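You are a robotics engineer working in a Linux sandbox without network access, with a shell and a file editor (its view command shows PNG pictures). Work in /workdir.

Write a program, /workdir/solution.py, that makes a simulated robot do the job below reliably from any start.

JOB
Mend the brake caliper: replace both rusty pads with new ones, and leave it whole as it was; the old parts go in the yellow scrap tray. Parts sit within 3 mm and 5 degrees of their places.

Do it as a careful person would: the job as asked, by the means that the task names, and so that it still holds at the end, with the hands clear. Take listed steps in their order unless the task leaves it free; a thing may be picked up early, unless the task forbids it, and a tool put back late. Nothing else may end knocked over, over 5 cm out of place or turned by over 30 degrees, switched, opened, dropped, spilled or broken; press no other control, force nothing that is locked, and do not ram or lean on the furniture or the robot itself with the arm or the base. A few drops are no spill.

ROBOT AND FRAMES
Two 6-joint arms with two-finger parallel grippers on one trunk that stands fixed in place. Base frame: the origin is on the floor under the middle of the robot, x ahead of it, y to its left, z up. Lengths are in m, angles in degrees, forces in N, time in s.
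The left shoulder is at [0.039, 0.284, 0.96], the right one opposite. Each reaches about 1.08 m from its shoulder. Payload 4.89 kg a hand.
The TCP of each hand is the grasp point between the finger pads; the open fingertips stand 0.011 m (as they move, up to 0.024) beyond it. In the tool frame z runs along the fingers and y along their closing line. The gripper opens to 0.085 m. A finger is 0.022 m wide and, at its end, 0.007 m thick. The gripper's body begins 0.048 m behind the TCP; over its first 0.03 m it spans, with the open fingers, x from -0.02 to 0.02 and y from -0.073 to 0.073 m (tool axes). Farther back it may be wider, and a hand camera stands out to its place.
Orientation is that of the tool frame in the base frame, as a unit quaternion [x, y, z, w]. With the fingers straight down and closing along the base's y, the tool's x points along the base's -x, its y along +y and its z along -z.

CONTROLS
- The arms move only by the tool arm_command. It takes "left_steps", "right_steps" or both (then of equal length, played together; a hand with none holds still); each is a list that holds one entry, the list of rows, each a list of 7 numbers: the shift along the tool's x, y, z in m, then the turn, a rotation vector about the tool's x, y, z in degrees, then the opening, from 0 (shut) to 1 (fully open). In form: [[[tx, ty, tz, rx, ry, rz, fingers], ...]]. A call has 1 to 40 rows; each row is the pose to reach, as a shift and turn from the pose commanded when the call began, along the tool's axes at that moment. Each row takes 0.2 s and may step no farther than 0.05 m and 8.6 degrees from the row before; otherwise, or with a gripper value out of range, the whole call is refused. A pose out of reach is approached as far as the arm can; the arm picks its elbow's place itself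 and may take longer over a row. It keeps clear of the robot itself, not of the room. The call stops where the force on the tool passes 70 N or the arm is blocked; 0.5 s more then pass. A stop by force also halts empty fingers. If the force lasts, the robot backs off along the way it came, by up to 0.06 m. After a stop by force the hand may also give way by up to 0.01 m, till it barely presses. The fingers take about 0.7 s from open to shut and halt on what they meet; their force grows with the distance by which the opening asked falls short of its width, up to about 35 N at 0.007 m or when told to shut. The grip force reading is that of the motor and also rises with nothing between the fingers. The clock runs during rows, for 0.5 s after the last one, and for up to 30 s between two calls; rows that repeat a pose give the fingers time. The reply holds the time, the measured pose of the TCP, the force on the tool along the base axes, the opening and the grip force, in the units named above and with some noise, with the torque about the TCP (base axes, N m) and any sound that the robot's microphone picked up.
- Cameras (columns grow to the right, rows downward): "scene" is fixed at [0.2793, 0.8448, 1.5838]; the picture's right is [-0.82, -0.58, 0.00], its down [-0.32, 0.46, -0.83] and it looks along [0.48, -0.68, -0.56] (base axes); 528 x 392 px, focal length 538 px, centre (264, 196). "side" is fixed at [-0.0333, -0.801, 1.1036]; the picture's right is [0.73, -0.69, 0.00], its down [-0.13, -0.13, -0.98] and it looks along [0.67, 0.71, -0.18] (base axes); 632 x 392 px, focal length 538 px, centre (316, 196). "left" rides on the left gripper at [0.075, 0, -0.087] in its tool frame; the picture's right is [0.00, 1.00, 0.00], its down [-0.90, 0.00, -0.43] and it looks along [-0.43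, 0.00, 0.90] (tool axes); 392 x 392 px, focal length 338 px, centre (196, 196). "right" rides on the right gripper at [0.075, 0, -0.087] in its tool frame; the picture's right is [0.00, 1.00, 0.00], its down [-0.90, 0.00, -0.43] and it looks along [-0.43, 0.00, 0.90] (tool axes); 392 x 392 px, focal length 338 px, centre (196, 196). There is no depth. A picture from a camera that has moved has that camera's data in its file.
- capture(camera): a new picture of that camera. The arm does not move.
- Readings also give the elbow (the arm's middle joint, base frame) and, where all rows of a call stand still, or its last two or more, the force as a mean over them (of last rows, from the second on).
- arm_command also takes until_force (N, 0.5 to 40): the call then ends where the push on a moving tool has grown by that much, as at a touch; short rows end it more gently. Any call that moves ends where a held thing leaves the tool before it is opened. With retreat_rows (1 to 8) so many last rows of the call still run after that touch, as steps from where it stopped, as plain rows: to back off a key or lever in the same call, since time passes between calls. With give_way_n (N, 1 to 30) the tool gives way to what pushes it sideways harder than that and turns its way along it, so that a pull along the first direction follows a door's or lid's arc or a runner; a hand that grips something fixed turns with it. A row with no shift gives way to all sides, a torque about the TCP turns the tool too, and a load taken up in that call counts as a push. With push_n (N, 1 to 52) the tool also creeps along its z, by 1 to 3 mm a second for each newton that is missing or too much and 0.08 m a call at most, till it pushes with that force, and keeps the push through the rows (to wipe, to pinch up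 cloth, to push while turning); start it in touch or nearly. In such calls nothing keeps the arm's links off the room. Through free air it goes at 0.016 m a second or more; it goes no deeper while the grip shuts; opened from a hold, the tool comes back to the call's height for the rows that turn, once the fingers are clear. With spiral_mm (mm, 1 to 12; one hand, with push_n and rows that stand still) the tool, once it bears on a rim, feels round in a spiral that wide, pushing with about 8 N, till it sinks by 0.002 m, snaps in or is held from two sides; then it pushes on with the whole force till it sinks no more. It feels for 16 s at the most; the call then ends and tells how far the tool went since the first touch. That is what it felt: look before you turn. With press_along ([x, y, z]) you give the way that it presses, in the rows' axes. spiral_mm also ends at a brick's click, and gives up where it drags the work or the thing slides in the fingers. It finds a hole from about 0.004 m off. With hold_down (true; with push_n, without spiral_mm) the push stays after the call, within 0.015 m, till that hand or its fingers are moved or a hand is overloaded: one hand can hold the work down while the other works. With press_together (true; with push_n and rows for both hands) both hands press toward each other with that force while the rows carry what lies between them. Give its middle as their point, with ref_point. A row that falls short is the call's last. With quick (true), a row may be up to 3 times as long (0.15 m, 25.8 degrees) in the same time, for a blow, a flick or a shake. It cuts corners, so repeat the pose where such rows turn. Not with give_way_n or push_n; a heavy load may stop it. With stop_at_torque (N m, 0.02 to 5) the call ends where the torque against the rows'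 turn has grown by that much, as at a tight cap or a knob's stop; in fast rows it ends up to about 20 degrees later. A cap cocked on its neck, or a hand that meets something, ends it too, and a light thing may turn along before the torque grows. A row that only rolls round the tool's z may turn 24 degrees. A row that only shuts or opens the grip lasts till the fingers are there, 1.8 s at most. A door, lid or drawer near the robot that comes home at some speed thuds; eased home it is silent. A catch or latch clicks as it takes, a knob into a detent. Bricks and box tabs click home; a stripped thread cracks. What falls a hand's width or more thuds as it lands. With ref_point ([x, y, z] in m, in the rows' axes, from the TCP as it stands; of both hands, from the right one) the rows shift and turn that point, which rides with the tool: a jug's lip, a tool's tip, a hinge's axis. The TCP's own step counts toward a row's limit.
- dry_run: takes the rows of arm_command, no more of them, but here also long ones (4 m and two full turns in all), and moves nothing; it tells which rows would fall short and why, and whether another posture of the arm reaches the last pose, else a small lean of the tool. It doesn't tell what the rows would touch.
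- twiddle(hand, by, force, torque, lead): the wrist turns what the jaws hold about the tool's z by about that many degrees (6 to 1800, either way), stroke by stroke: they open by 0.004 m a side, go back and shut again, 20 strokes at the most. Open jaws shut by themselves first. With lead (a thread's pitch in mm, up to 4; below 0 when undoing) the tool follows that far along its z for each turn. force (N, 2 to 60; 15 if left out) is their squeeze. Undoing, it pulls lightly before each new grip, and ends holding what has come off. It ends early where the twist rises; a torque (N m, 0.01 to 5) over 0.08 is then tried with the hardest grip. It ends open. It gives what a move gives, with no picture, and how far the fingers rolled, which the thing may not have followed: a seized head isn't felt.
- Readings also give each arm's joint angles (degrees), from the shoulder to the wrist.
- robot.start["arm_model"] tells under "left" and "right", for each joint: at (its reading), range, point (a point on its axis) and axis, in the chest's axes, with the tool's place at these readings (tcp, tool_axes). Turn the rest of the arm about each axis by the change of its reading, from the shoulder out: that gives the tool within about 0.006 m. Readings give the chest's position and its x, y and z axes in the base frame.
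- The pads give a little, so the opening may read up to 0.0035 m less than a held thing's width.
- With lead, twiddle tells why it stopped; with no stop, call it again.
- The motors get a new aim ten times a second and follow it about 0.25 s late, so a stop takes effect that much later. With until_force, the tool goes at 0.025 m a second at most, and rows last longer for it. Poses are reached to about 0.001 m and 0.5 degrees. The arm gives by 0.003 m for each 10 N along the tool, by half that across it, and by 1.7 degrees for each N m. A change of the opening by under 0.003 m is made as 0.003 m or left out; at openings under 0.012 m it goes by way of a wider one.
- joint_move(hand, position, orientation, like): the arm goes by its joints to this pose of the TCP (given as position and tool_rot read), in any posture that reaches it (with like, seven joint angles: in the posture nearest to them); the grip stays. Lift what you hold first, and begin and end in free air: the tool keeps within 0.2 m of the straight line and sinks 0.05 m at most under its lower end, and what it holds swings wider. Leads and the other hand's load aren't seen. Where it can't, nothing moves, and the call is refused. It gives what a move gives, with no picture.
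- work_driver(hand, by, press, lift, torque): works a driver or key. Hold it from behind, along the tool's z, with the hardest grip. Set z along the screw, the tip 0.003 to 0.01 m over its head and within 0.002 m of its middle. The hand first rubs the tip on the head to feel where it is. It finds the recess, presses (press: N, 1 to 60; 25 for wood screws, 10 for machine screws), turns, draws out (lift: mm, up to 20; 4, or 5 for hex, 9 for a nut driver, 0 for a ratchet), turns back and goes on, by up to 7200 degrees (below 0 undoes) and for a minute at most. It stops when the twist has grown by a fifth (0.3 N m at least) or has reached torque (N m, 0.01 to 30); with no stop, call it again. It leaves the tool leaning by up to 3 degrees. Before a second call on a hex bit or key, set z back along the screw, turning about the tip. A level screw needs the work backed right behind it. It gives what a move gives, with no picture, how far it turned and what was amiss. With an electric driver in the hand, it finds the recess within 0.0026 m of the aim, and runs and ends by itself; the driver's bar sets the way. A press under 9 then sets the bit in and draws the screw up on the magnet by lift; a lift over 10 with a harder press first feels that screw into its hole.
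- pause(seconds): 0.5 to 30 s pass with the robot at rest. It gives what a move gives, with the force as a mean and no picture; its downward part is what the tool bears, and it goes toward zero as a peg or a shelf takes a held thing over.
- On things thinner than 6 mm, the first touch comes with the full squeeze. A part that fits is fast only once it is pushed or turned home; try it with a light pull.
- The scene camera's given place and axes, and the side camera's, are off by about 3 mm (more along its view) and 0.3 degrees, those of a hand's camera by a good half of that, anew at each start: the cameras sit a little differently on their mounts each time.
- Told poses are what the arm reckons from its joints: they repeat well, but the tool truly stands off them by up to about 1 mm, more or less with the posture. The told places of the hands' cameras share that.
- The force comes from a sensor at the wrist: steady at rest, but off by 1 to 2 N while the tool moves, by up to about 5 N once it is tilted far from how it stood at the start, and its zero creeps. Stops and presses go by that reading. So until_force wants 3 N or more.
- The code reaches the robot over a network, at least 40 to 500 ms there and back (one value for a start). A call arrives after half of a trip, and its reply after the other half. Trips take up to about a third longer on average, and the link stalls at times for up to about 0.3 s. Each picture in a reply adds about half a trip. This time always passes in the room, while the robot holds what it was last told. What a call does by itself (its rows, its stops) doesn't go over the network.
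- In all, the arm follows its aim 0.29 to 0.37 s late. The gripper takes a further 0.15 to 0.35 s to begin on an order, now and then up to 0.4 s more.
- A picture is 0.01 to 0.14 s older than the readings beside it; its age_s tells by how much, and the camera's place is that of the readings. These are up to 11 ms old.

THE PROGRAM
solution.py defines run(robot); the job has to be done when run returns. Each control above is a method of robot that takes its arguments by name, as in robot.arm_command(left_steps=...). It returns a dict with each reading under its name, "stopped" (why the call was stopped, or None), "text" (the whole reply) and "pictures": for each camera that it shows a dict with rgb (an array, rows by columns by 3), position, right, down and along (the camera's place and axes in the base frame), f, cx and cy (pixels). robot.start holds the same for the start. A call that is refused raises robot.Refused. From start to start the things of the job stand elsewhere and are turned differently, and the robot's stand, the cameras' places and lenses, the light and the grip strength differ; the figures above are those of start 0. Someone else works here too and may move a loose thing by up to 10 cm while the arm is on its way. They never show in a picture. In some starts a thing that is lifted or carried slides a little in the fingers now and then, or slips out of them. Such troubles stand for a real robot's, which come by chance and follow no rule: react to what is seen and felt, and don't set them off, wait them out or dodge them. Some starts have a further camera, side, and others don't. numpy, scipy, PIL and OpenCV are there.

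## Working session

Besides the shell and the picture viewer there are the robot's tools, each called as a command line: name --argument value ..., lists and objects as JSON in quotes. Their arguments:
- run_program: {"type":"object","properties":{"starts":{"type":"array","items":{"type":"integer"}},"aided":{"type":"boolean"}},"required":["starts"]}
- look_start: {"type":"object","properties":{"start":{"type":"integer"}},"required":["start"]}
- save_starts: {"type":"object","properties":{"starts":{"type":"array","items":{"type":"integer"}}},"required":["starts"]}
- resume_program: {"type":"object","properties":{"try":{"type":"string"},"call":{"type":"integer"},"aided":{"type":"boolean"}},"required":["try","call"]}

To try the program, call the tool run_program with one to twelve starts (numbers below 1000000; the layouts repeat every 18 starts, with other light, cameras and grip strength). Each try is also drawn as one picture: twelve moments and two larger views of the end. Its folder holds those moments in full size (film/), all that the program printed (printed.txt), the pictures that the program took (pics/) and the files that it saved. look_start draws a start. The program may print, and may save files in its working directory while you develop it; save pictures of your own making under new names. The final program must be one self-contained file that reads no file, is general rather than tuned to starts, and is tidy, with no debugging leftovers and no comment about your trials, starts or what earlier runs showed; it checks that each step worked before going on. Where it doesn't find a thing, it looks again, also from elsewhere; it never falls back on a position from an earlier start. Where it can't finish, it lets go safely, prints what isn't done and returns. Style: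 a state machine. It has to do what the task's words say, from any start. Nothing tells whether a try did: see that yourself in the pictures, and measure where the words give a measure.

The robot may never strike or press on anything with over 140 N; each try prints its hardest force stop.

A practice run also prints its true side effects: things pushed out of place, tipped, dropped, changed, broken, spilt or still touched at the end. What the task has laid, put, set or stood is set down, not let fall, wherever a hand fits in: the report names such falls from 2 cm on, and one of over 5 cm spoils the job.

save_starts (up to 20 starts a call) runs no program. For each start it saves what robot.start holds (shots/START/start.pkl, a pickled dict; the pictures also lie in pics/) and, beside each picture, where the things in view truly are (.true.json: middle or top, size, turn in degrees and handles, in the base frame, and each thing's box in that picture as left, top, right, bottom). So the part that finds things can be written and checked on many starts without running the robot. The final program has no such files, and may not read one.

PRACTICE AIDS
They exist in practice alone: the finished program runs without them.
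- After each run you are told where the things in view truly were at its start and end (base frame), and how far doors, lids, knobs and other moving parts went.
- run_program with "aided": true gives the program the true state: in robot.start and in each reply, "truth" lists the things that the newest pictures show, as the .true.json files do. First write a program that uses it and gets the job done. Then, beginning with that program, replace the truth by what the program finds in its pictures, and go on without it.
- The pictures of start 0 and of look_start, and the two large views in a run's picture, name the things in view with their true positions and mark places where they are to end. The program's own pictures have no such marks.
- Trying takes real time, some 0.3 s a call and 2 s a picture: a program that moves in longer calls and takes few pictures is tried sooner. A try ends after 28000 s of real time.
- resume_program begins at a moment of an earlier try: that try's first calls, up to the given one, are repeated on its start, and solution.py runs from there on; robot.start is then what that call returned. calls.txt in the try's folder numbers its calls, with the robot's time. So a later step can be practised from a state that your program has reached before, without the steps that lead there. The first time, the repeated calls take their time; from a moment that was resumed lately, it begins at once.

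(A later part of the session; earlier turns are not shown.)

```bash
cd /workdir; cat dev/src/30_vision* dev/src/35_search*
```

```text
# ---------------------------------------------------------------- pictures

def ramp(value, zero, one):
    return np.clip((value - zero) / (one - zero), 0, 1)


def likeness(rgb, colour):
    """How much each pixel looks like a colour, from 0 to 1. Yellow and brass look the same."""
    r, g, b = rgb[..., 0], rgb[..., 1], rgb[..., 2]
    reddish, yellowish = (r - g) / (r + g + 20), (g - b) / (g + b + 20)
    if colour == "lining":
        grain = np.abs(g - cv2.medianBlur(g, 5)) / (cv2.blur(g, (5, 5)) + 20)
        return ramp(cv2.medianBlur(grain, 5), 0.008, 0.03) * ramp(np.abs(reddish) + np.abs(yellowish), 0.2, 0.1)
    if colour == "red":
        return ramp(reddish - np.maximum(yellowish, 0), 0.18, 0.36)
    if colour == "blue":
        return ramp(yellowish, -0.08, -0.18) * ramp(reddish, 0.02, -0.04)
    if colour == "wood":
        return (ramp(yellowish, 0.06, 0.11) * ramp(yellowish, 0.32, 0.24) * ramp(reddish, 0.03, 0.07)
                * ramp(yellowish - reddish, -0.04, 0.0))
    if colour == "rust":
        return (ramp(reddish, 0.07, 0.12) * ramp(reddish, 0.4, 0.3) * ramp(yellowish, 0.015, 0.045)
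                * ramp(yellowish - reddish, 0.01, -0.03))
    return ramp(yellowish, 0.2, 0.32) * ramp(reddish, 0.34, 0.24)


class View:
    """One picture with its camera. `robot` holds the parts of the robot that may hide things."""

    def __init__(self, picture, pose, robot=(), gains=1.0):
        self.rgb = (np.asarray(picture["rgb"]) * gains).astype(np.float32)
        self.pose, self.robot = pose, list(robot)
        self.focal, self.middle = picture["f"], np.array([picture["cx"], picture["cy"]])
        self.size = np.array(self.rgb.shape[1::-1])
        self.origin = pose[:3, 3]
        self.maps = {}

    def project(self, points):
        local = apply(inverse(self.pose), points)
        return local[..., :2] / np.maximum(local[..., 2:], 1e-3) * self.focal + self.middle

    def rays(self, pixels):
        slopes = (np.asarray(pixels, float) - self.middle) / self.focal
        return np.concatenate([slopes, np.ones(slopes.shape[:-1] + (1,))], -1) @ self.pose[:3, :3].T

    def on_level(self, pixels, height):
        rays = self.rays(pixels)
        return self.origin + rays * (height - self.origin[2]) / np.minimum(rays[..., 2:], -1e-3)

    def covers(self, pixels, border=2):
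        return ((pixels > border) & (pixels < self.size - border)).all(-1)

    def map(self, colour):
        if colour not in self.maps:
            self.maps[colour] = likeness(cv2.GaussianBlur(self.rgb, (0, 0), 0.7), colour).astype(np.float32)
        return self.maps[colour]

    def compare(self, earlier, height):
        """Map what has come into the picture since an earlier view of the table from the same place."""
        pixels = np.stack(np.meshgrid(*[np.arange(n) + 0.5 for n in self.size]), -1)
        before = self.sample(earlier.rgb, earlier.project(self.on_level(pixels, height)))
        now, before = (cv2.GaussianBlur(rgb, (0, 0), 0.8) + 15 for rgb in (self.rgb, before))
        before *= np.median(now / before, axis=(0, 1))
        change = np.maximum(cv2.erode(before, None) - now, now - cv2.dilate(before, None)).max(2) / now.mean(2)
        self.maps["new"] = ramp(change, 0.04, 0.14).astype(np.float32)
        self.maps["new brass"] = self.maps["new"] * self.map("brass")

    @staticmethod
    def sample(image, pixels):
        where = (pixels - 0.5).clip(-9, 9999).astype(np.float32)
        return cv2.remap(image, where[..., 0], where[..., 1], cv2.INTER_LINEAR, borderMode=cv2.BORDER_REPLICATE)


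def white_balance(pictures):
    """Gains that make the greyish surroundings grey."""
    pixels = np.concatenate([np.asarray(p, float)[::4, ::4].reshape(-1, 3) for p in pictures])
    pixels = pixels[(pixels.min(1) > 45) & (pixels.max(1) < 245)]
    cast_colour = np.median(pixels / pixels.mean(1, keepdims=True), axis=0)
    return 1 / cast_colour


def camera_pose(picture):
    return rigid(frame(picture["position"], np.column_stack([picture["right"], picture["down"], picture["along"]])))


TINTS = ("red", "blue", "yellow", "brass", "wood", "rust")


def outline(view, body, others, spacing=2.5):
    """Visible points of a body's outline (its own frame), their normals and the colours on both sides."""
    to_camera = inverse(view.pose) @ body.pose
    found = []
    for solid in body.solids:
        depth = apply(to_camera, solid.points)[:, 2]
        if not solid.exact or depth.min() < 0.02:
            continue
        pixels = view.project(apply(body.pose, solid.points))
        ring = cv2.convexHull(pixels.astype(np.float32), returnPoints=False).ravel()
        after = np.roll(ring, -1)
        sides = pixels[after] - pixels[ring]
        ends = np.cumsum(np.linalg.norm(sides, axis=1))
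        along = np.arange(spacing / 2, min(ends[-1], 4000), spacing)
        k = np.searchsorted(ends, along)
        rest = (ends[k] - along) / np.linalg.norm(sides[k], axis=1)
        first, second = rest / depth[ring[k]], (1 - rest) / depth[after[k]]
        share = (first / (first + second))[:, None]
        normals = unit(sides[k][:, ::-1] * (1, -1))
        normals *= np.sign(((pixels[ring[k]] - pixels.mean(0)) * normals).sum(1, keepdims=True))
        found.append((share * solid.points[ring[k]] + (1 - share) * solid.points[after[k]], normals,
                      np.full(len(k), solid.colour, "U8")))
    if not found:
        return np.zeros((0, 3)), np.zeros((0, 2)), np.zeros(0, "U8"), np.zeros(0, "U8")
    points, normals, inside = (np.concatenate(column) for column in zip(*found))
    pixels = view.project(apply(body.pose, points))
    own_depth = apply(to_camera, points)[:, 2]
    keep = np.flatnonzero(view.covers(pixels, 4))
    outside = inside.copy()
    for offset in (0.7, 3.0, -1.5):
        depth, colour = cast([body, *others, *view.robot], view.origin, view.rays(pixels[keep] + offset * normals[keep]))
        if offset > 0:
            outside[keep] = colour
            keep = keep[(colour != inside[keep]) & (depth > own_depth[keep] - 1.5 * MM)]
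        else:
            keep = keep[colour == inside[keep]]
    keep = keep[np.isin(inside[keep], TINTS + ("rubber",)) | np.isin(outside[keep], TINTS)]
    return points[keep], normals[keep], inside[keep], outside[keep]


def find_edges(view, pixels, normals, inside, outside, reach):
    """How far along its normal each outline point finds its edge (pixels), and whether it does."""
    offsets = np.arange(-2 * reach - 5, 2 * reach + 6) / 2
    colours = view.sample(view.rgb, pixels[:, None] + offsets[:, None] * normals[:, None])
    member = np.zeros(colours.shape[:2])
    tinted = np.isin(inside, TINTS)
    rubber = inside == "rubber"
    for tint in TINTS:
        member[inside == tint] = likeness(colours[inside == tint], tint)
        behind = ~tinted & ~rubber & (outside == tint)
        member[behind] = 1 - likeness(colours[behind], tint)
    member[rubber] = -np.log(colours[rubber].mean(2) + 10) * 1.5
    steps = np.lib.stride_tricks.sliding_window_view(member, 11, axis=1) @ np.array([1] * 5 + [0] + [-1] * 5) / 5
    best = (np.minimum(steps, 1 + 0.1 * steps) - 0.25 * np.abs(offsets[5:-5]) / reach).argmax(1)
    rows = np.arange(len(pixels))
    window = colours[rows[:, None], best[:, None] + np.arange(11)]
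    window = np.where(rubber[:, None, None], window, window - window.mean(2, keepdims=True))
    inner, outer = window[:, :2].mean(1), window[:, -2:].mean(1)
    contrast = ((inner - outer) ** 2).sum(1)
    share = ((window[:, 2:9] - outer[:, None]) * (inner - outer)[:, None]).sum(2) / (contrast[:, None] + 1e-6)
    return offsets[5 + best] + (share.clip(0, 1).sum(1) - 3.5) / 2, (steps[rows, best] > 0.45) & (contrast > 60)


def nudge(pose, anchor, step):
    """A pose after a step (mm, degrees) along and about the axes of an anchor frame."""
    change = frame(step[:3] * MM, Rotation.from_rotvec(step[3:], degrees=True).as_matrix())
    return anchor @ change @ inverse(anchor) @ pose


def fit(body, views, others, freedom, anchor=None, reaches=(10, 6, 3, 2)):
    """Lay a body's outline on the edges in some views.

    `freedom` tells how far it may be off (mm, degrees) along and about the axes of `anchor`.
    Returns the fitted body and the share of its outline that lies on edges.
    """
    anchor = body.pose if anchor is None else anchor
    freedom = np.asarray(freedom, float)
    free = np.flatnonzero(freedom)
    step, support, current = np.zeros(6), 0.0, body
    for reach in reaches:
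        targets, count = [], 0
        for view in views:
            points, normals, inside, outside = outline(view, current, others)
            if len(points):
                pixels = view.project(apply(current.pose, points))
                offset, good = find_edges(view, pixels, normals, inside, outside, reach)
                targets.append((view, points[good], normals[good], ((pixels * normals).sum(1) + offset)[good]))
                count += len(points)
        if sum(len(t[1]) for t in targets) < 12:
            return current, 0.0

        def misses(trial):
            pose = nudge(body.pose, anchor, trial)
            return np.concatenate([(v.project(apply(pose, p)) * n).sum(1) - at for v, p, n, at in targets])

        for scale in np.geomspace(reach / 2, max(reach / 6, 0.5), 4):
            miss = misses(step)
            slopes = np.column_stack([(misses(step + 0.01 * e) - miss) / 0.01 for e in np.eye(6)[free]])
            weighted = slopes.T / (1 + (miss / scale) ** 2) ** 2 / 4
            stiffness = 1 / freedom[free] ** 2
            step[free] -= np.linalg.solve(weighted @ slopes + np.diag(stiffness), weighted @ miss + stiffness * step[free])
        current = body.at(nudge(body.pose, anchor, step))
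        support = (np.abs(misses(step)) < 1.2).sum() / count
    return current, support


def presence(body, views, others):
    """How much of a body's colour shows where it should (0 to 1), and in how many pixels it should."""
    corners = apply(body.pose, np.concatenate([s.points for s in body.solids if s.colour in TINTS]))
    shown = expected = 0.0
    for view in views:
        pixels = view.project(corners).clip(0, view.size)
        low, high = pixels.min(0), pixels.max(0)
        pitch = max(1.0, np.sqrt(np.prod(high - low) / 900))
        pixels = np.stack(np.meshgrid(*[np.arange(a, b, pitch) for a, b in zip(low, high)]), -1).reshape(-1, 2)
        depth, colour = cast([body], view.origin, view.rays(pixels))
        seen = depth < cast([*others, *view.robot], view.origin, view.rays(pixels))[0]
        for tint in np.intersect1d(colour[seen], TINTS):
            values = view.sample(view.map(tint), pixels[None, seen & (colour == tint)])
            shown, expected = shown + values.sum() * pitch ** 2, expected + values.size * pitch ** 2
    return shown / max(expected, 1), expected


# ---------------------------------------------------------------- searching the table

CELL, MARGIN = 0.005, 50
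GROUND = np.stack(np.meshgrid(np.arange(0.35, 1.35, CELL), np.arange(-0.7, 0.7, CELL), [0.0], indexing="ij"), -1)[:, :, 0]
LOOKALIKES = {"brass": ("yellow", "wood"), "new brass": ("brass",), "rust": ("red", "wood"), "wood": ("yellow", "brass")}

# Stations along a pin (mm), and how far to either side of each the background shows.
SHAFT_STATIONS, HEAD_STATIONS = np.array([20, 30, 40, 50, 60, 70, 80, 92]), np.array([-6, 0, 6, -16, 17])
SHAFT_ACROSS, HEAD_ACROSS = np.array([-6.5, 6.5, -1.4, 0, 1.4]), np.array([-11, 11, -4, 4])
# Points spread evenly over a pad (y, z in mm): where the plate is bare on both sides, and where one side is lined.
PAD_BARE, PAD_LINED = (np.array([(0, y * s, z) for s in SIDES for y, z in points]) * MM for points in (
    ((6, 48), (6, 62), (6, 76), (20, 47), (31, 48), (21, 59), (31, 59), (40, 10), (40, 34)),
    [(y, z) for y in (7, 19, 31) for z in (6, 22, 37)]))


def spread(points, count):
    """Some of the points, far from each other."""
    chosen = [0]
    distance = np.full(len(points), np.inf)
    while len(chosen) < min(count, len(points)):
        distance = np.minimum(distance, np.linalg.norm(points - points[chosen[-1]], axis=1))
        chosen.append(distance.argmax())
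    return points[chosen]


def scattered(poses, count, freedom, pivot, random):
    """So many poses around each of some poses, off by about `freedom` (mm, degrees) along and about their own axes."""
    steps = random.normal(size=(len(poses) * count, 6)) * freedom
    changes = np.tile(np.eye(4), (len(steps), 1, 1))
    changes[:, :3, :3], changes[:, :3, 3] = Rotation.from_rotvec(steps[:, 3:], degrees=True).as_matrix(), steps[:, :3] * MM
    return np.repeat(poses @ pivot, count, axis=0) @ changes @ inverse(pivot)


def climb(score, poses, freedom, pivot, keep=60):
    """Improve the best of some poses by ever smaller random steps. Returns scores and poses, the best first."""
    random = np.random.default_rng(0)
    scores = np.concatenate([score(poses[k:k + 5000]) for k in range(0, len(poses), 5000)])
    order = np.argsort(-scores)[:100 * keep]
    cells = np.rint(np.hstack([(poses[order] @ pivot)[:, :3, 3] / 0.012, poses[order, :3, 0] * 3]))
    best = order[np.sort(np.unique(cells, axis=0, return_index=True)[1])[:keep]]
    scores, poses = scores[best], poses[best]
    for size in np.geomspace(1, 0.1, 12):
        trials = scattered(poses, 50, size * np.asarray(freedom), pivot, random)
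        results = score(trials)
        winners = results.reshape(-1, 50).argmax(1) + 50 * np.arange(len(poses))
        better = results[winners] > scores
        scores[better], poses[better] = results[winners[better]], trials[winners[better]]
    order = np.argsort(-scores)
    return scores[order], poses[order]


class Evidence:
    """Where, above the table, several views agree on something that no known thing accounts for."""

    def __init__(self, views, known):
        self.views, self.known, self.layers, self.scenery, self.masks = views, known, {}, {}, {}
        for view in views:
            pixels = np.stack(np.meshgrid(*[np.arange(1.5, n, 3) for n in view.size]), -1)
            depth, colour = cast([*known, *view.robot], view.origin, view.rays(pixels.reshape(-1, 2)))
            self.scenery[view] = np.minimum(depth, 9).astype(np.float32).reshape(pixels.shape[:2]), colour.reshape(pixels.shape[:2])

    def explained(self, view, colours):
        if (view, colours) not in self.masks:
            self.masks[view, colours] = cv2.dilate(np.isin(self.scenery[view][1], colours).astype(np.float32), np.ones((3, 3)))
        return self.masks[view, colours]

    def in_sight(self, view, points, colours):
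        """The pixels of some points, and how far each is neither hidden nor in front of a known thing of some colours."""
        pixels = view.project(points)
        open_to_view = view.sample(self.scenery[view][0], pixels / 3) > (points - view.origin) @ view.pose[:3, 2] - 0.01
        return pixels, view.covers(pixels) * open_to_view * (1 - view.sample(self.explained(view, colours), pixels / 3))

    def layer(self, colour, height):
        key = colour, round(height / CELL)
        if key not in self.layers:
            votes, voters = np.zeros(GROUND.shape[:2]), 0.4
            for view in [view for view in self.views if colour in TINTS or colour in view.maps]:
                pixels, seen = self.in_sight(view, GROUND + Z * key[1] * CELL, (colour, *LOOKALIKES.get(colour, ())))
                votes, voters = votes + seen * view.sample(view.map(colour), pixels), voters + seen
            self.layers[key] = np.pad((votes / voters).astype(np.float32), MARGIN)
        return self.layers[key]

    def peaks(self, colour, heights, size, count):
        """The places where a patch of a colour, about `size` m across, is likeliest."""
        patch, around = (np.array([cv2.GaussianBlur(self.layer(colour, height), (0, 0), size / CELL * blur) for height in heights])
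                         for blur in (0.25, 0.8))
        volume = (patch - around)[:, MARGIN:-MARGIN, MARGIN:-MARGIN]
        points = GROUND + Z * np.reshape(heights, (-1, 1, 1, 1))
        found = []
        for _ in range(count):
            found.append(points.reshape(-1, 3)[volume.argmax()])
            volume[np.linalg.norm(points - found[-1], axis=-1) < size / 2] = 0
        return found

    def candidates(self, body, yaws, count):
        """The likeliest poses for a body, given as it stands at x = y = 0, once it is turned and shifted."""
        probes = []
        for tint in sorted({s.colour for s in body.solids} & set(TINTS)):
            solids = [s for s in body.solids if s.colour == tint]
            points = np.concatenate([s.centre + 0.8 * (s.points - s.centre) for s in solids])
            points = spread(apply(body.pose, points), 24)
            middle = points.mean(0)
            around = spread(points, 8) - middle
            around = middle + around + unit(around * (1, 1, 0)) * 0.025
            probes += [(tint, p, 1 / len(points)) for p in points] + [(tint, p, -0.4 / len(around)) for p in around]
        rows, columns = GROUND.shape[:2]
        scores = np.zeros((len(yaws), rows, columns), np.float32)
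        for score, yaw in zip(scores, yaws):
            spin = turn(Z, yaw)[:2, :2]
            for tint, point, weight in probes:
                i, j = MARGIN + np.rint(spin @ point[:2] / CELL).astype(int)
                score += weight * self.layer(tint, point[2])[i:i + rows, j:j + columns]
        found = []
        for _ in range(count):
            k, i, j = np.unravel_index(scores.argmax(), scores.shape)
            found.append(upright(GROUND[i, j], yaws[k]) @ body.pose)
            alike = np.abs((np.asarray(yaws) - yaws[k] + 180) % 360 - 180) < 35
            scores[alike, max(0, i - 5):i + 6, max(0, j - 5):j + 6] = -1
        return found

    def relief(self):
        """The height of the known things' tops, with four samples for each cell of the ground."""
        ground, eye = cv2.resize(GROUND, None, fx=2, fy=2), GROUND.mean((0, 1)) + 100 * Z
        depth = cast(self.known, eye, ground.reshape(-1, 3) - eye)[0].reshape(ground.shape[:2])
        return (eye[2] * (1 - np.minimum(depth, 1))).astype(np.float32)

    def pin_rests(self, poses):
        """How nearly a pin at each pose bears on something, both behind and before its centre of mass (0 to 1)."""
        stations = np.arange(-8, 101, 3)
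        points = poses[:, None, :3, 3] + poses[:, None, :3, 0] * stations[:, None] * MM
        below = View.sample(self.relief, (points - GROUND[0, 0])[..., 1::-1] * 2 / CELL + 1)
        gaps = (points[..., 2] - below) / MM - np.where(stations < 10, 6.8, 2.5)
        return 1 / (1 + (gaps[:, stations < 20].min(1) ** 2 + gaps[:, stations > 20].min(1) ** 2) / 16)

    def streak(self, view, poses, stations, across, lookalikes):
        """At stations along pins: how far each is in sight, its colours, how much they stand out, and how new they are."""
        heads, axes = poses[:, None, :3, 3], poses[:, None, :3, 0]
        centres = heads + axes * stations[:, None] * MM
        sideways = unit(np.cross(axes, heads - view.origin))
        pixels = view.project(centres[:, :, None] + sideways[:, :, None] * across[:, None] * MM)
        colours, new = (view.sample(image, pixels.reshape(len(poses), -1, 2)).reshape(*pixels.shape[:3], -1)
                        for image in (view.rgb, view.maps.get("new", np.ones((1, 1), np.float32))))
        beside, on = colours[:, :, :2], colours[:, :, 2:]
        contrast = np.abs(on[:, :, None] - beside[:, :, :, None]).max(-1).min(2) / (beside.mean((2, 3))[..., None] + 30)
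        return self.in_sight(view, centres, lookalikes)[1], on, contrast, new[:, :, 2:].mean((2, 3))

    def pin_score(self, poses):
        """How well each pose fits a new brass stub and a thin line that both stand out from what is beside them."""
        sums, weights = np.zeros((3, len(poses))), np.zeros((3, len(poses)))
        on_head = np.abs(HEAD_STATIONS) < 10
        for view in self.views:
            seen, colours, contrast, new = self.streak(view, poses, HEAD_STATIONS, HEAD_ACROSS, ("brass",))
            sums[0] += (seen * (np.tanh(6 * contrast) * likeness(colours, "brass")).mean(2)) @ np.where(on_head, 1, -0.6)
            sums[1] += (seen * (1 - new)) @ on_head
            weights[:2] += np.outer((1, "new" in view.maps), seen @ on_head)
            seen, _, contrast, new = self.streak(view, poses, SHAFT_STATIONS, SHAFT_ACROSS, ("lining",))
            sums[2] += (seen * np.tanh(6 * contrast.mean(2)) * (0.3 + 0.7 * new)).sum(1)
            weights[2] += seen.sum(1)
        head, old, shaft = sums / (weights + np.array([[1.5], [1], [4]]))
        return head * (1 - old) * shaft * (0.6 + 0.4 * self.pin_rests(poses))

    def pad_score(self, poses, pad):
        """How much of a pad's colour, and of its lining's speckle, each pose accounts for."""
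        colour, lining = pad.solids[0].colour, pad.solids[-1].high[0]
        total, weight = 0.0, 0.5
        for view in self.views:
            facing = (poses[:, :3, 0] * unit(view.origin - poses[:, :3, 3])).sum(1)
            for probes, look, shows in ((PAD_BARE, colour, True), (PAD_LINED, colour, facing < 0),
                                        (PAD_LINED + lining * X, "lining", facing >= 0)):
                points = (poses[:, :3, :3] @ probes.T + poses[:, :3, 3:]).transpose(0, 2, 1)
                pixels, seen = self.in_sight(view, points, (look,))
                total += shows * (np.abs(facing) + 0.15) * (seen * (view.sample(view.map(look), pixels) - 0.35)).mean(1)
                weight += shows * view.covers(pixels).mean(1)
        return total / weight
```

```bash
cd /workdir; cat dev/src/40_robot* dev/src/45_hand* dev/src/50_world*
```

```text
# ---------------------------------------------------------------- the robot's shape and reach

WIDEST = 85.2
UPPER_ARM, FOREARM, ARM_OFFSET, WRIST_OFFSET, WRIST_TO_TCP = 0.425, 0.392, 0.134, 0.1, 0.242
STRETCH = 0.806
FINGERS_DOWN = turn(Y, 180)


def fingertip(gap):
    """How far the fingertips stand beyond the TCP (mm) at an opening (mm)."""
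    return np.interp(gap, (0, 24, 40, 55, 70, WIDEST), (24.3, 24.2, 23.0, 20.6, 16.8, 11.0))


def fingers(gap, exact=False):
    """The fingers as a hand camera sees them."""
    tip, half = fingertip(gap), gap / 2
    face = [(t * w, tip - back) for t in SIDES for w, back in ((8.3, 0), (10.9, 3.4), (10.9, 37.2))]
    return [solid for s in SIDES for solid in (
        Solid("rubber", [(x, s * y, z) for x, z in face for y in (half, half + 1.5)], exact),
        Solid("rubber", [(x, s * y, z) for x, z in face for y in (half + 1.5, half + 7.5)], False),
        Solid("rubber", [(t * x, s * (half + y), tip - back) for t in SIDES for x, y, back in
                         ((8, 7, 8), (12, 15, 25), (16, 1, 37), (20, 28, 45), (22, 1, 62), (22, 62 - half / 2, 95))], False))]


def beads(first, last, count):
    first = np.asarray(first, float)
    return first + np.outer(np.arange(count) / (count - 1), last - first)


@functools.lru_cache(maxsize=None)
def hand_balls(gap):
    """Balls (x, y, z, radius) that cover the gripper and its camera, in the tool's frame."""
    tip, half = fingertip(gap), gap / 2
    balls = [[(0, 0, -90, 38), (0, 0, -120, 40), (0, 0, -150, 42)], beads((35, 0, -125, 14), (85, 0, -105, 14), 4),
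             [(84, -8, -103, 22), (84, 8, -103, 22), (-42, 0, -112, 20)]]
    for s in SIDES:
        balls += [beads((x, s * (half + 3.5), tip - 3.5, 3.5), (x, s * (half + 3.5), tip - 34, 3.5), 6) for x in (-7.4, 0, 7.4)]
        balls += [[(x, s * (half + y), tip - 2, 2) for x in (-9, 9) for y in (2, 5)]]
        for x in (-6, 6):
            balls += [beads((x, s * (half + 7), tip - 17, 5), (x, s * (half + 12), tip - 46, 10), 4),
                      beads((x, s * (half + 20), tip - 52, 11), (x, s * (52 + gap / 9), -78, 13), 4),
                      beads((1.4 * x, s * (half + 10), tip - 54, 11), (1.4 * x, s * 15, -75, 12), 3)]
    return np.concatenate(balls) * MM


def placed(balls, pose):
    return np.column_stack([apply(pose, balls[:, :3]), balls[:, 3]])


def posture(base, pose):
    """The stretch of an arm (m), the roll of its wrist (degrees) and balls that cover it."""
    inward = -np.sign(base[1])
    wrist = pose[:3, 3] - WRIST_TO_TCP * pose[:3, 2]
    to = wrist - base
    bearing = np.arctan2(to[1], to[0]) - inward * np.arcsin(min(1, ARM_OFFSET / np.hypot(to[0], to[1])))
    ahead, across = np.array([[np.cos(bearing), np.sin(bearing), 0], [-np.sin(bearing), np.cos(bearing), 0]])
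    link = unit(np.cross(pose[:3, 2], across))
    offset = inward * ARM_OFFSET * across
    end = wrist - WRIST_OFFSET * link - offset
    stretch = np.linalg.norm(end - base)
    roll = np.degrees(np.arctan2(pose[:3, 1] @ link, -pose[:3, 0] @ link))
    rise = np.arctan2(end[2] - base[2], (end - base) @ ahead) + np.arccos(
        np.clip((UPPER_ARM ** 2 + stretch ** 2 - FOREARM ** 2) / (2 * UPPER_ARM * stretch), -1, 1))
    elbow = base + UPPER_ARM * (np.cos(rise) * ahead + np.sin(rise) * Z)
    links = [(base + offset, elbow + offset, 0.062, 6), (elbow, end, 0.047, 10), (end - 0.2 * offset, end + offset, 0.046, 4),
             (end + offset - 0.025 * link, wrist, 0.046, 4), (wrist - 0.025 * pose[:3, 2], wrist + 0.07 * pose[:3, 2], 0.045, 3)]
    return stretch, roll, np.concatenate([beads((*a, r), (*b, r), n) for a, b, r, n in links])


class Hand:
    """One arm with its gripper and camera. The camera's true place is taken from where it sees the fingers."""

    def __init__(self, robot, readings, name):
        self.robot, self.readings, self.name = robot, readings, name
        chest = frame(readings["chest position"], np.transpose(readings["chest axes"]))
        self.base = apply(chest, readings["arm_model"][name]["point"][0])
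        self.side = np.sign(self.base[1])
        self.home = frame(self.base + (0.39, -0.04 * self.side, 0.16)) @ FINGERS_DOWN
        self.opening = self.gap
        picture = readings["pictures"][name]
        self.first_pictures = [picture["rgb"]]
        self.told_mount = inverse(self.pose) @ camera_pose(picture)
        seen, support = fit(Body(fingers(self.gap, exact=True), np.eye(4)), [View(picture, self.told_mount)], [],
                            (2, 2, 2, 0.2, 0.2, 0.2), self.told_mount, (12, 6, 3, 2))
        self.mount = inverse(seen.pose) @ self.told_mount if support > 0.4 else self.told_mount

    @property
    def pose(self):
        axes = Rotation.from_quat(self.readings[self.name + "_tool_rot"]).as_matrix()
        return frame(self.readings[self.name + "_position"], axes)

    @property
    def gap(self):
        return self.readings[self.name + "_finger_gap"] / MM

    @property
    def force(self):
        return np.array(self.readings[self.name + "_wrist_force"])

    def move(self, *waypoints, step=40, opening=None, settle=2, **options):
        """Go straight from pose to pose in rows of `step` mm. Tells why the robot stopped, if it did."""
        self.opening = self.opening if opening is None else opening
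        start = self.pose
        poses = route([start, *waypoints], step, min(8.0, step / 4 + 1))
        poses += [poses[-1] if poses else start] * settle
        for first in range(0, len(poses), 40):
            shifts = [inverse(start) @ pose for pose in poses[first:first + 40]]
            rows = [[*map(float, s[:3, 3]), *map(float, rotation_vector(s)), min(1.0, self.opening / 85)] for s in shifts]
            self.readings.update(self.robot.arm_command(**{self.name + "_steps": [rows]}, **options))
            if self.readings["stopped"]:
                return self.readings["stopped"]
            start = start @ shifts[-1]
        return None

    def look(self):
        picture = self.robot.capture(camera=self.name)["pictures"][self.name]
        tool = camera_pose(picture) @ inverse(self.told_mount)
        self.first_pictures = [*self.first_pictures, picture["rgb"]][:3]
        return View(picture, tool @ self.mount, [Body(fingers(self.gap), tool)], white_balance(self.first_pictures))


# ---------------------------------------------------------------- what is where

class Thing(Body):
    """A body that rides on a host (another thing or a hand), or stands alone. Without an offset it is lost."""

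    def __init__(self, name, solids):
        self.name, self.solids, self.host, self.offset = name, solids, None, None

    @property
    def pose(self):
        return self.offset if self.host is None else self.host.pose @ self.offset

    @property
    def known(self):
        return self.offset is not None and (not isinstance(self.host, Thing) or self.host.known)

    def put(self, pose, host=None):
        self.host, self.offset = host, rigid(pose if host is None else inverse(host.pose) @ pose)

    def lose(self):
        self.host = self.offset = None


class Pin(Thing):
    width, opening, middle, stances = 14, 28, shift(20), [PIN_LYING]
    balls = np.concatenate([beads((-4, 0, 0, 7), (4, 0, 0, 7), 2), beads((14, 0, 0, 3), (99, 0, 0, 3), 12)]) * MM

    def takes_up(self, seat):
        return np.linalg.norm((seat - self.offset)[1:3, 3]) < 12 * MM

    def play(self, world):
        """How far it may be off where it rests."""
        return {world.caliper: (3, 0.4, 0.4, 0, 0, 0), world.rest: (3, 1.5, 1, 0, 0.5, 1),
                world.table: (4, 4, 0, 0, 0, 4)}.get(self.host, (3, 3, 0.3, 0, 0.3, 2))


class Pad(Thing):
    width, opening, middle = 24, 38, shift(z=35)
    balls = np.array([(3, y, z, 8) for y in np.linspace(-35, 35, 7) for z in (8, 23, 38)]
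                     + [(0, y, 57, 6) for y in (-29, 0, 29)] + [(0, y, 76, 6) for y in (-6, 6)]) * MM

    @property
    def stances(self):
        """Lying on its back and on its lining."""
        return [frame(Z * height) @ turn(Y, angle) @ inverse(self.middle)
                for height, angle in ((0.0024, -90), (self.solids[-1].high[0], 90))]

    def takes_up(self, seat):
        return np.linalg.norm((seat - self.offset)[:2, 3]) < 15 * MM

    def play(self, world):
        """How far it may be off where it rests."""
        return {world.caliper: (1.5, 1.5, 2, 1, 2, 1), world.rack: (3, 3, 2, 0.5, 2, 2),
                world.table: (0.5, 8, 8, 8, 0.3, 0.3)}.get(self.host, (3, 8, 8, 8, 3, 3))


class World:
    def __init__(self):
        self.table = Body(TABLE, shift(z=740))
        self.caliper, self.tray, self.rack = Thing("caliper", CALIPER), Thing("tray", TRAY), Thing("pad rack", RACK)
        self.leaflet, self.rest = Thing("leaflet", LEAFLET), Thing("pin rest", REST)
        self.fixtures = [self.caliper, self.tray, self.rack, self.leaflet, self.rest]
        self.pins = [Pin("pin", PIN) for _ in PIN_SEATS]
        self.old_pads = [Pad("rusty pad", OLD_PAD) for _ in PAD_SEATS]
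        self.new_pads = [Pad("new pad", NEW_PAD) for _ in RACK_SEATS]
        self.parts = self.pins + self.old_pads + self.new_pads
        for parts, host, seats in ((self.pins, self.caliper, PIN_SEATS), (self.old_pads, self.caliper, PAD_SEATS),
                                   (self.new_pads, self.rack, RACK_SEATS)):
            for part, seat in zip(parts, seats):
                part.host, part.offset = host, seat

    def resting(self, *without):
        """The things that are known and in no hand."""
        return [t for t in self.fixtures + self.parts if t.known and t not in without and not isinstance(t.host, Hand)]

    def riders(self, host):
        return [part for part in self.parts if part.host is host]

    def load(self, hand):
        return next(iter(self.riders(hand)), None)

    def free(self, host, seats, without=None):
        """The poses of those seats of a thing that no part takes up."""
        riders = [part for part in self.riders(host) if part is not without]
        return [host.pose @ seat for seat in seats if not any(part.takes_up(seat) for part in riders)] if host.known else []

    def assembly(self, thing):
        """A thing's solids with those of the parts that sit in it."""
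        return thing.solids + [Solid(s.colour, apply(part.offset, s.points) / MM, s.exact)
                               for part in self.riders(thing) for s in part.solids]

    def seated(self, part):
        """Whether a part sits in the caliper as it should."""
        if part.host is not self.caliper:
            return False
        if isinstance(part, Pin):
            return self.standing_out(part) < 1.5
        return any(distance < 2.8 and angle < 4.5 for distance, angle in
                   (apart(seat @ part.middle, part.offset @ part.middle) for seat in PAD_SEATS))

    def seat_of(self, pin):
        return min((self.caliper.pose @ seat for seat in PIN_SEATS), key=lambda seat: apart(seat, pin.pose)[0])

    def standing_out(self, pin):
        """How far a pin is from being home (mm)."""
        return (PIN_SEATS[0] - inverse(self.caliper.pose) @ pin.pose)[0, 3] / MM

    def in_tray(self, pose):
        return (np.abs(apply(inverse(self.tray.pose), pose[:3, 3]) / MM - (0, 0, 10)) < (49, 112, 25)).all()

    def flat(self, part, pose):
        """The nearest pose in which a part lies flat on the table."""
        stance = max(part.stances, key=lambda stance: stance[2, :3] @ pose[2, :3])
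        level = np.abs(stance[2, :3]).argmin()
        lying = turn(Z, heading(pose[:, level]) - heading(stance[:, level])) @ stance
        by = (pose @ part.middle - lying @ part.middle)[:3, 3]
        return moved(lying, (*by[:2], self.table.place[2]))

    def come_to_rest(self, part, pose):
        """Note a part that is in no seat: it lies flat on the table, in the tray, or on something else."""
        distance, angle = apart(self.flat(part, pose) @ part.middle, pose @ part.middle)
        if self.in_tray(pose @ part.middle):
            part.put(pose, self.tray)
        elif distance < 5 and angle < 6:
            part.put(self.flat(part, pose), self.table)
        else:
            part.put(pose)

    def laid(self, pad, leaning):
        """How a pad that leans with its foot on the tray's floor will lie."""
        stance = pad.stances[int(leaning[2, 0] < 0)]
        place = upright((*leaning[:2, 3], self.tray.place[2] + 0.004), heading(leaning[:, 2]) - heading(stance[:, 2]))
        return place @ moved(stance, stance[:3, 2] * pad.middle[2, 3])
```

```bash
cd /workdir; cat dev/src/60_plan*
```

```text
# ---------------------------------------------------------------- choosing grips, places and paths

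def tool_pose(tip, tilt, gap):
    """The tool with its fingertips at `tip` (mm), pointing down and by `tilt` towards x."""
    return shift(*tip) @ turn(Y, -tilt) @ FINGERS_DOWN @ shift(z=-fingertip(gap))


def pin_grip(tilt, along, depth):
    return tool_pose((along, 0, -depth), tilt, Pin.width)


def edge_grip(tilt, depth):
    """On the edges of a pad's tab, just clear of its ears, with the fingertips `depth` mm past the plate's middle."""
    tool = tool_pose((0, 0, 0), tilt, Pad.width)
    rim = np.concatenate([beads(a, b, 30) for a, b in itertools.combinations(apply(tool, fingers(Pad.width)[0].points), 2)]) / MM
    along = depth - rim[:, 0].max()
    return shift(along, 0, 65 - rim[rim[:, 0] + along > -3.5, 2].min()) @ tool


# (cost, tool pose in the part's frame). Firm grips put a part into the caliper; rough ones get it up from anywhere.
FIRM_GRIPS = {
    Pin: [(abs(tilt - 30) / 30 + (7 - depth) / 4, pin_grip(tilt, along, depth))
          for tilt in (20, 25, 30, 37, 45) for along, depth in ((-2.5, 7), (-2.5, 5), (2, 3), (2, 1.5), (2, 0))],
    Pad: [(abs(tilt - 25) / 40, turn(Z, side) @ tool_pose(
        (5 * np.sin(np.radians(2 * tilt)), 0, 64.7 + 11 * abs(np.sin(np.radians(tilt)))), tilt, Pad.width))
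        for side in (0, 180) for tilt in (-15, 0, 12, 20, 28, 35, 42, 48, 54)]}
ROUGH_GRIPS = {
    Pin: [(1 + abs(tilt) / 60 + (7 - depth) / 4, pin_grip(tilt, 1, depth) @ turn(Z, spin))
          for tilt in (0, -15, 15, -30, 30, -45, 45) for depth in (6, 3, 1, -0.5) for spin in (0, 180)],
    Pad: [(1 + abs(tilt - 80) / 40 + (11 - depth) / 8, turn(Z, side) @ edge_grip(tilt, depth) @ turn(Z, spin))
          for side in (0, 180) for tilt in (50, 62, 75, 90, 105, 118, 130) for depth in (10.5, 5, 1.2) for spin in (0, 180)]}


def fingertip_push(grip):
    """The tool as in a grip on a pin, but with the front of its shut fingertips against the end of the head."""
    points = apply(grip, fingers(0)[0].points)
    front = points[points[:, 0].argmax()]
    return moved(grip, (PIN[0].low[0] - front[0], 0, MM - front[2]))


def backed(tool, mm=30):
    """Where the tool waits before it goes in to grip."""
    return raised(tool @ shift(z=-mm), mm / 2)


class Way:
    """Poses that a part goes through, from where it rests to the free air. They go along with their host."""

    def __init__(self, cost, *poses, host=None):
        self.cost, self.host = cost, host
        self.leads_on = lambda: True
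        self.offsets = np.array(poses) if host is None else inverse(host.pose) @ np.array(poses)

    @property
    def poses(self):
        return self.offsets if self.host is None else self.host.pose @ self.offsets


def lifts(pose, mm, host=None, cost=0.0):
    return Way(cost, pose, raised(pose, mm), host=host)


def rolled(way, rolls=(0, -10, 10, -20, 20, -30, 30, -40, 40)):
    """The same way for a round part, gripped from further to either side."""
    return [Way(way.cost + (abs(roll) / 25) ** 2, *[pose @ turn(X, roll) for pose in way.poses], host=way.host) for roll in rolls]


def outreach(hand, balls):
    """How far some balls stand out to a hand's side."""
    return (hand.side * balls[:, 1] + balls[:, 3]).max()


class Planner:
    def __init__(self, world, hands):
        self.world, self.hands = world, hands
        # The room to either side is unknown: an arm goes just past its shoulder, or as far as it stands out at first.
        self.lanes = {hand: max(abs(hand.base[1]) + 0.17, outreach(hand, self.arm_balls(hand, hand.pose, WIDEST)) + 0.02)
                      for hand in hands}

    def other(self, hand):
        return next(h for h in self.hands if h is not hand)

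    def arm_balls(self, hand, tool, gap):
        loads = [placed(load.balls, tool @ load.offset) for load in self.world.riders(hand)]
        return np.concatenate([posture(hand.base, tool)[2], placed(hand_balls(round(gap)), tool), *loads])

    def room(self, hand, tool, gap, without=(), load=None, rival=None):
        """The least room (mm) that an arm and its load have at a pose; less than 0 where it can't be."""
        stretch, roll, arm = posture(hand.base, tool)
        balls = placed(hand_balls(round(gap)), tool)
        if stretch > STRETCH or abs(roll) > 168 or outreach(hand, np.concatenate([arm, balls])) > self.lanes[hand]:
            return -np.inf
        balls[balls[:, 3] > 0.015, 3] += 0.004
        balls = np.concatenate([balls, arm + (0, 0, 0, 0.012)] + ([] if load is None else [placed(load.balls, tool @ load.offset)]))
        least = clearance(balls, [self.world.table, *self.world.resting(*without)])
        if rival is not None:
            least = min(least, (cdist(balls[:, :3], rival[:, :3]) - balls[:, 3:] - rival[:, 3]).min() - 0.012)
        return least / MM

    def strain(self, hand, tools, gap, without=(), rival=None, needed=0.8):
        """How awkward some tool poses are: infinite if one is out of reach or touches something."""
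        postures = [posture(hand.base, tool) for tool in tools]
        stretch, roll = max(p[0] for p in postures), max(abs(p[1]) for p in postures)
        if stretch > STRETCH or roll > 168:
            return np.inf
        least = 5.0
        for tool in tools:
            least = min(least, self.room(hand, tool, gap, without, rival=rival))
            if least < needed:
                return np.inf
        return max(0, stretch - 0.775) * 25 + max(0, roll - 90) / 80 + max(0, 2.5 - least) / 3

    def best_way(self, hand, part, grip, ways, limit=np.inf, needed=0.8):
        """The cheapest of some ways for a part in a given grip: (cost, way)."""
        best = limit, None
        for way in sorted(ways, key=lambda w: w.cost):
            if way.cost >= best[0]:
                break
            tools = [pose @ grip for pose in way.poses]
            cost = way.cost + self.strain(hand, [*tools, backed(tools[0])], part.opening, (part,), needed=needed)
            if cost < best[0] and way.leads_on():
                best = cost, way
        return best

    def transfer(self, part, grips, sources, targets, hands=None, needed=0.8):
        """The best (hand, grip, source, target) to take a part one way and put it down another, or None."""
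        best, choice = np.inf, None
        self.lanes = {hand: max(lane, hand.side * part.place[1] + 0.15) for hand, lane in self.lanes.items()}
        for (cost, grip), hand in itertools.product(sorted(grips, key=lambda g: g[0]), hands or self.hands):
            taking, source = self.best_way(hand, part, grip, sources, best - cost, needed)
            if source:
                putting, target = self.best_way(hand, part, grip, targets, best - cost - taking)
                if target:
                    best, choice = cost + taking + putting, (hand, grip, source, target)
        return choice

    def height(self, tool, gap, load):
        """How high above the table the lowest point of a hand and its load is (m)."""
        balls = np.concatenate([hand_balls(round(gap))] + ([placed(load.balls, load.offset)] if load else []))
        return (apply(tool, balls[:, :3])[:, 2] - balls[:, 3]).min() - self.world.table.place[2]

    def ways_up(self, part, pose):
        """Ways to lift a part from where it rests."""
        if isinstance(part, Pad):
            return [lifts(pose, 75 if part.host is self.world.caliper else 35)]
        ways = [lifts(pose, 35, cost=part.host is None)]
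        if part.host is None:
            ways.append(Way(0, pose, pose @ shift(-45), raised(pose @ shift(-45), 35)))
        return [rolled_way for way in ways for rolled_way in rolled(way, (0, -12, 12, -25, 25))]

    def drawing(self, pin):
        """Ways out of the caliper for a pin that sits in it."""
        seat = self.world.seat_of(pin)
        return rolled(Way(0, *[seat @ shift(-out) for out in (0, PIN_TIGHT, 80, 118)], host=self.world.caliper))

    def pin_seats(self, pin):
        """Ways for a pin from a good view of the caliper nearly into it."""
        caliper = self.world.caliper
        return [way for seat in self.world.free(caliper, PIN_SEATS, pin) for way in rolled(Way(
            0, *[seat @ shift(-out, 0, up) for out, up in ((12, 0), (60, 0), (108, 0), (108, 40), (35, 50))], host=caliper))]

    def pad_seats(self, pad):
        """Ways for a pad into the caliper. It should leave a seat that the pad in the rack can be brought to."""
        world = self.world
        ways = [lifts(seat, 75, world.caliper, k / 2) for k, seat in enumerate(world.free(world.caliper, PAD_SEATS, pad))]
        for waiting, (way, other) in itertools.product(world.riders(world.rack), itertools.permutations(ways, 2)):
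            if waiting is not pad and not self.prospect(waiting, FIRM_GRIPS[Pad], waiting.pose, [other])():
                way.cost += 5
        return ways

    def stands(self, part):
        """Ways onto the free seats of the pin rest or the pad rack."""
        world = self.world
        if isinstance(part, Pin):
            return [w for seat in world.free(world.rest, REST_SEATS, part) for w in rolled(lifts(seat, 70, world.rest), (0, -12, 12))]
        ways = [lifts(seat, 50, world.rack) for seat in world.free(world.rack, RACK_SEATS, part) if part in world.new_pads]
        for way in ways:
            way.leads_on = self.prospect(part, FIRM_GRIPS[Pad], way.poses[0], self.pad_seats(part))
        return ways

    def prospect(self, part, grips, pose, targets):
        """A test, made only when asked, of whether a part can be taken on from a pose."""
        return functools.cache(lambda: self.transfer(part, grips, [lifts(pose, 35)], targets))

    def berths(self, part):
        """Where a part can be set aside: on its stand, or on the table amid the things that stand on it."""
        world, others = self.world, self.world.resting(part)
        ground = ConvexHull(np.concatenate([apply(t.pose, s.points)[:, :2] for t in others if t in world.fixtures for s in t.solids]))
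        stance = max(part.stances, key=lambda stance: stance[2, :3] @ part.pose[2, :3])
        ways = self.stands(part)
        if isinstance(part, Pin):
            grips, onward = FIRM_GRIPS[Pin], self.pin_seats(part)
        else:
            grips, onward = ROUGH_GRIPS[Pad], list(ways) if part in world.new_pads else self.scrap_places(part)
        for yaw in range(0, 360, 30):
            free = []
            for x, y in itertools.product(*[np.arange(a, b, 0.03) for a, b in zip(ground.min_bound, ground.max_bound)]):
                pose = upright((x, y, world.table.place[2]), yaw) @ stance
                balls = placed(part.balls, pose)
                if (balls[:, :2] @ ground.equations[:, :2].T + ground.equations[:, 2]).max() < -0.005 and clearance(balls, others) > 0.02:
                    free.append(pose)
            if free:
                for place in spread(np.array(free)[:, :3, 3], 12):
                    pose = frame(place, free[0][:3, :3])
                    leads_on = self.prospect(part, grips, pose, onward)
                    for drop in (0.5, 3, 6):
                        ways.append(lifts(raised(pose, drop), 60, None, 3 + 5 * np.linalg.norm(place - world.caliper.place) + drop / 20))
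                        ways[-1].leads_on = leads_on
        return ways

    def scrap_places(self, pad):
        """Ways to lay a pad in the tray: its foot on the floor, leaning first by much and then by little."""
        tray, ways = self.world.tray, []
        for y, yaw, face, lean in itertools.product((-62, -48, 0, 48, 62), (0, 90, 180, 270), (0, 180), (15, 30, 45, 60)):
            foot = tray.pose @ shift(0, y, 7) @ turn(Z, yaw) @ shift(-41)
            flat, steep = (foot @ turn(Y, 90 - angle) @ turn(Z, face) for angle in (13, lean))
            crowd = clearance(placed(pad.balls, flat), [p for p in self.world.riders(tray) if p is not pad], 0.005)
            hinge = shift(z=72)
            low = moved(steep, (flat @ hinge - steep @ hinge)[:3, 3])
            ways.append(Way(lean / 40 + (y == 0) + 3 * (crowd < 0.003), low, steep, raised(steep, 70), host=tray))
        return ways

    def hold(self, hand, worker, tools, gap):
        """The best pose for shut fingertips to press the caliper down while the other hand goes through `tools`."""
        rival = np.concatenate([self.arm_balls(worker, tool, gap) for tool in tools])
        caliper, best, choice = self.world.caliper, np.inf, None
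        spots = [(x, 57.5 * s, 68) for s in SIDES for x in (0, -22, 22)] + [(x, 85 * s, 9) for s in SIDES for x in (0, -45)]
        for spot, swing, tilt, spin in itertools.product(spots, range(-60, 61, 20), (15, 28, 38, 46, 54), (0, 90, -90, 180)):
            place = apply(caliper.pose, np.array(spot) * MM)
            cost = abs(spot[0]) / 100 + abs(tilt - 28) / 60 + abs(swing) / 150 + abs(spin) / 400 + (spot[2] < 20) / 2
            if cost >= best:
                continue
            tool = upright(place, heading(place - hand.base) + swing) @ tool_pose((0, 0, 0), tilt, 0) @ turn(Z, spin)
            balls = placed(hand_balls(0), tool)
            lowest = balls[(balls[:, 2] - balls[:, 3]).argmin()]
            tool = moved(tool, place - lowest[:3] + Z * lowest[3])
            if self.strain(hand, [raised(tool, 35)], 0) < np.inf:
                room = self.room(hand, raised(tool, 6), 0), self.room(hand, raised(tool, 25), 0, rival=rival)
                cost += self.strain(hand, [raised(tool, 6)], 0, rival=rival) + max(0, 15 - room[1]) / 10
                if room[0] > 5 and cost < best:
                    best, choice = cost, tool
        return choice

    @staticmethod
    def within_reach(hand, tool):
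        inward = unit((hand.base - tool[:3, 3]) * (1, 1, 0))
        for _ in range(20):
            if posture(hand.base, tool)[0] > STRETCH - 0.005:
                tool = moved(tool, inward * 0.01)
        return tool

    def stops(self, hand, goal, level):
        """Poses that a path may go by: around its two ends, above them and between them."""
        ends = [hand.pose, goal]
        stops = [*ends, hand.home]
        for end in ends:
            back, aside = unit((hand.base - end[:3, 3]) * (1, 1, 0)), unit((end - self.other(hand).pose)[:3, 3] * (1, 1, 0))
            stops += [moved(end, unit(way) * far) for way in (Z, -end[:3, 2], Z + 2 * back, Z + 2 * aside) for far in (0.03, 0.09, 0.2)]
        between = (ends[0] + ends[1])[:3, 3] / 2
        ends.append(upright(between, heading(between - hand.base)) @ turn(Y, -20) @ FINGERS_DOWN)
        stops += [moved(end, Z * max(0, level + more - end[2, 3])) for end in ends for more in (0, 0.06, 0.15, 0.27)]
        return stops[:2] + [self.within_reach(hand, stop) for stop in stops[2:]]

    def path(self, hand, goal, gap):
        """Waypoints to a goal that keep over the things and clear of the other arm, or None."""
        load, other = self.world.load(hand), self.other(hand)
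        rival = self.arm_balls(other, other.pose, other.gap)
        level = self.world.table.place[2] + (0.2 if isinstance(load, Pad) else 0.16)
        stops = self.stops(hand, goal, level)
        tight = [(end, self.room(hand, end, gap, (load,), load, rival) - 1.5) for end in stops[:2]]

        def clear(a, b, margin, growth):
            poses = route([a, b], 15, 7)
            rolls = [posture(hand.base, pose)[1] for pose in (a, *poses)]
            return np.abs(np.diff(rolls)).max() < 40 and all(
                self.room(hand, pose, gap, (load,), load, rival)
                > min(margin, *[max(room, -60) + growth * apart(pose, end)[0] for end, room in tight]) for pose in poses[::-1])

        places = np.array(stops)[:, :3, 3]
        low = np.maximum(0, level - np.minimum.outer(places[:, 2], places[:, 2]))
        lengths = cdist(places, places) + 40 * low * cdist(places[:, :2], places[:, :2]) + 0.02
        lengths += [[apart(a, b)[1] * MM for b in stops] for a in stops]
        for margin, growth in ((15, 0.2), (8, 0.08), (3, 0.02)):
            costs, checked = lengths.copy(), set()
            while True:
                total, after = dijkstra(costs, indices=1, return_predecessors=True)
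                if np.isinf(total[0]):
                    break
                order = [0]
                while order[-1] != 1:
                    order.append(after[order[-1]])
                for a, b in set(zip(order, order[1:])) - checked:
                    if not clear(stops[a], stops[b], margin, growth):
                        costs[a, b] = costs[b, a] = np.inf
                        break
                    checked.add((a, b))
                else:
                    return [stops[k] for k in order[1:]]
        return None
```

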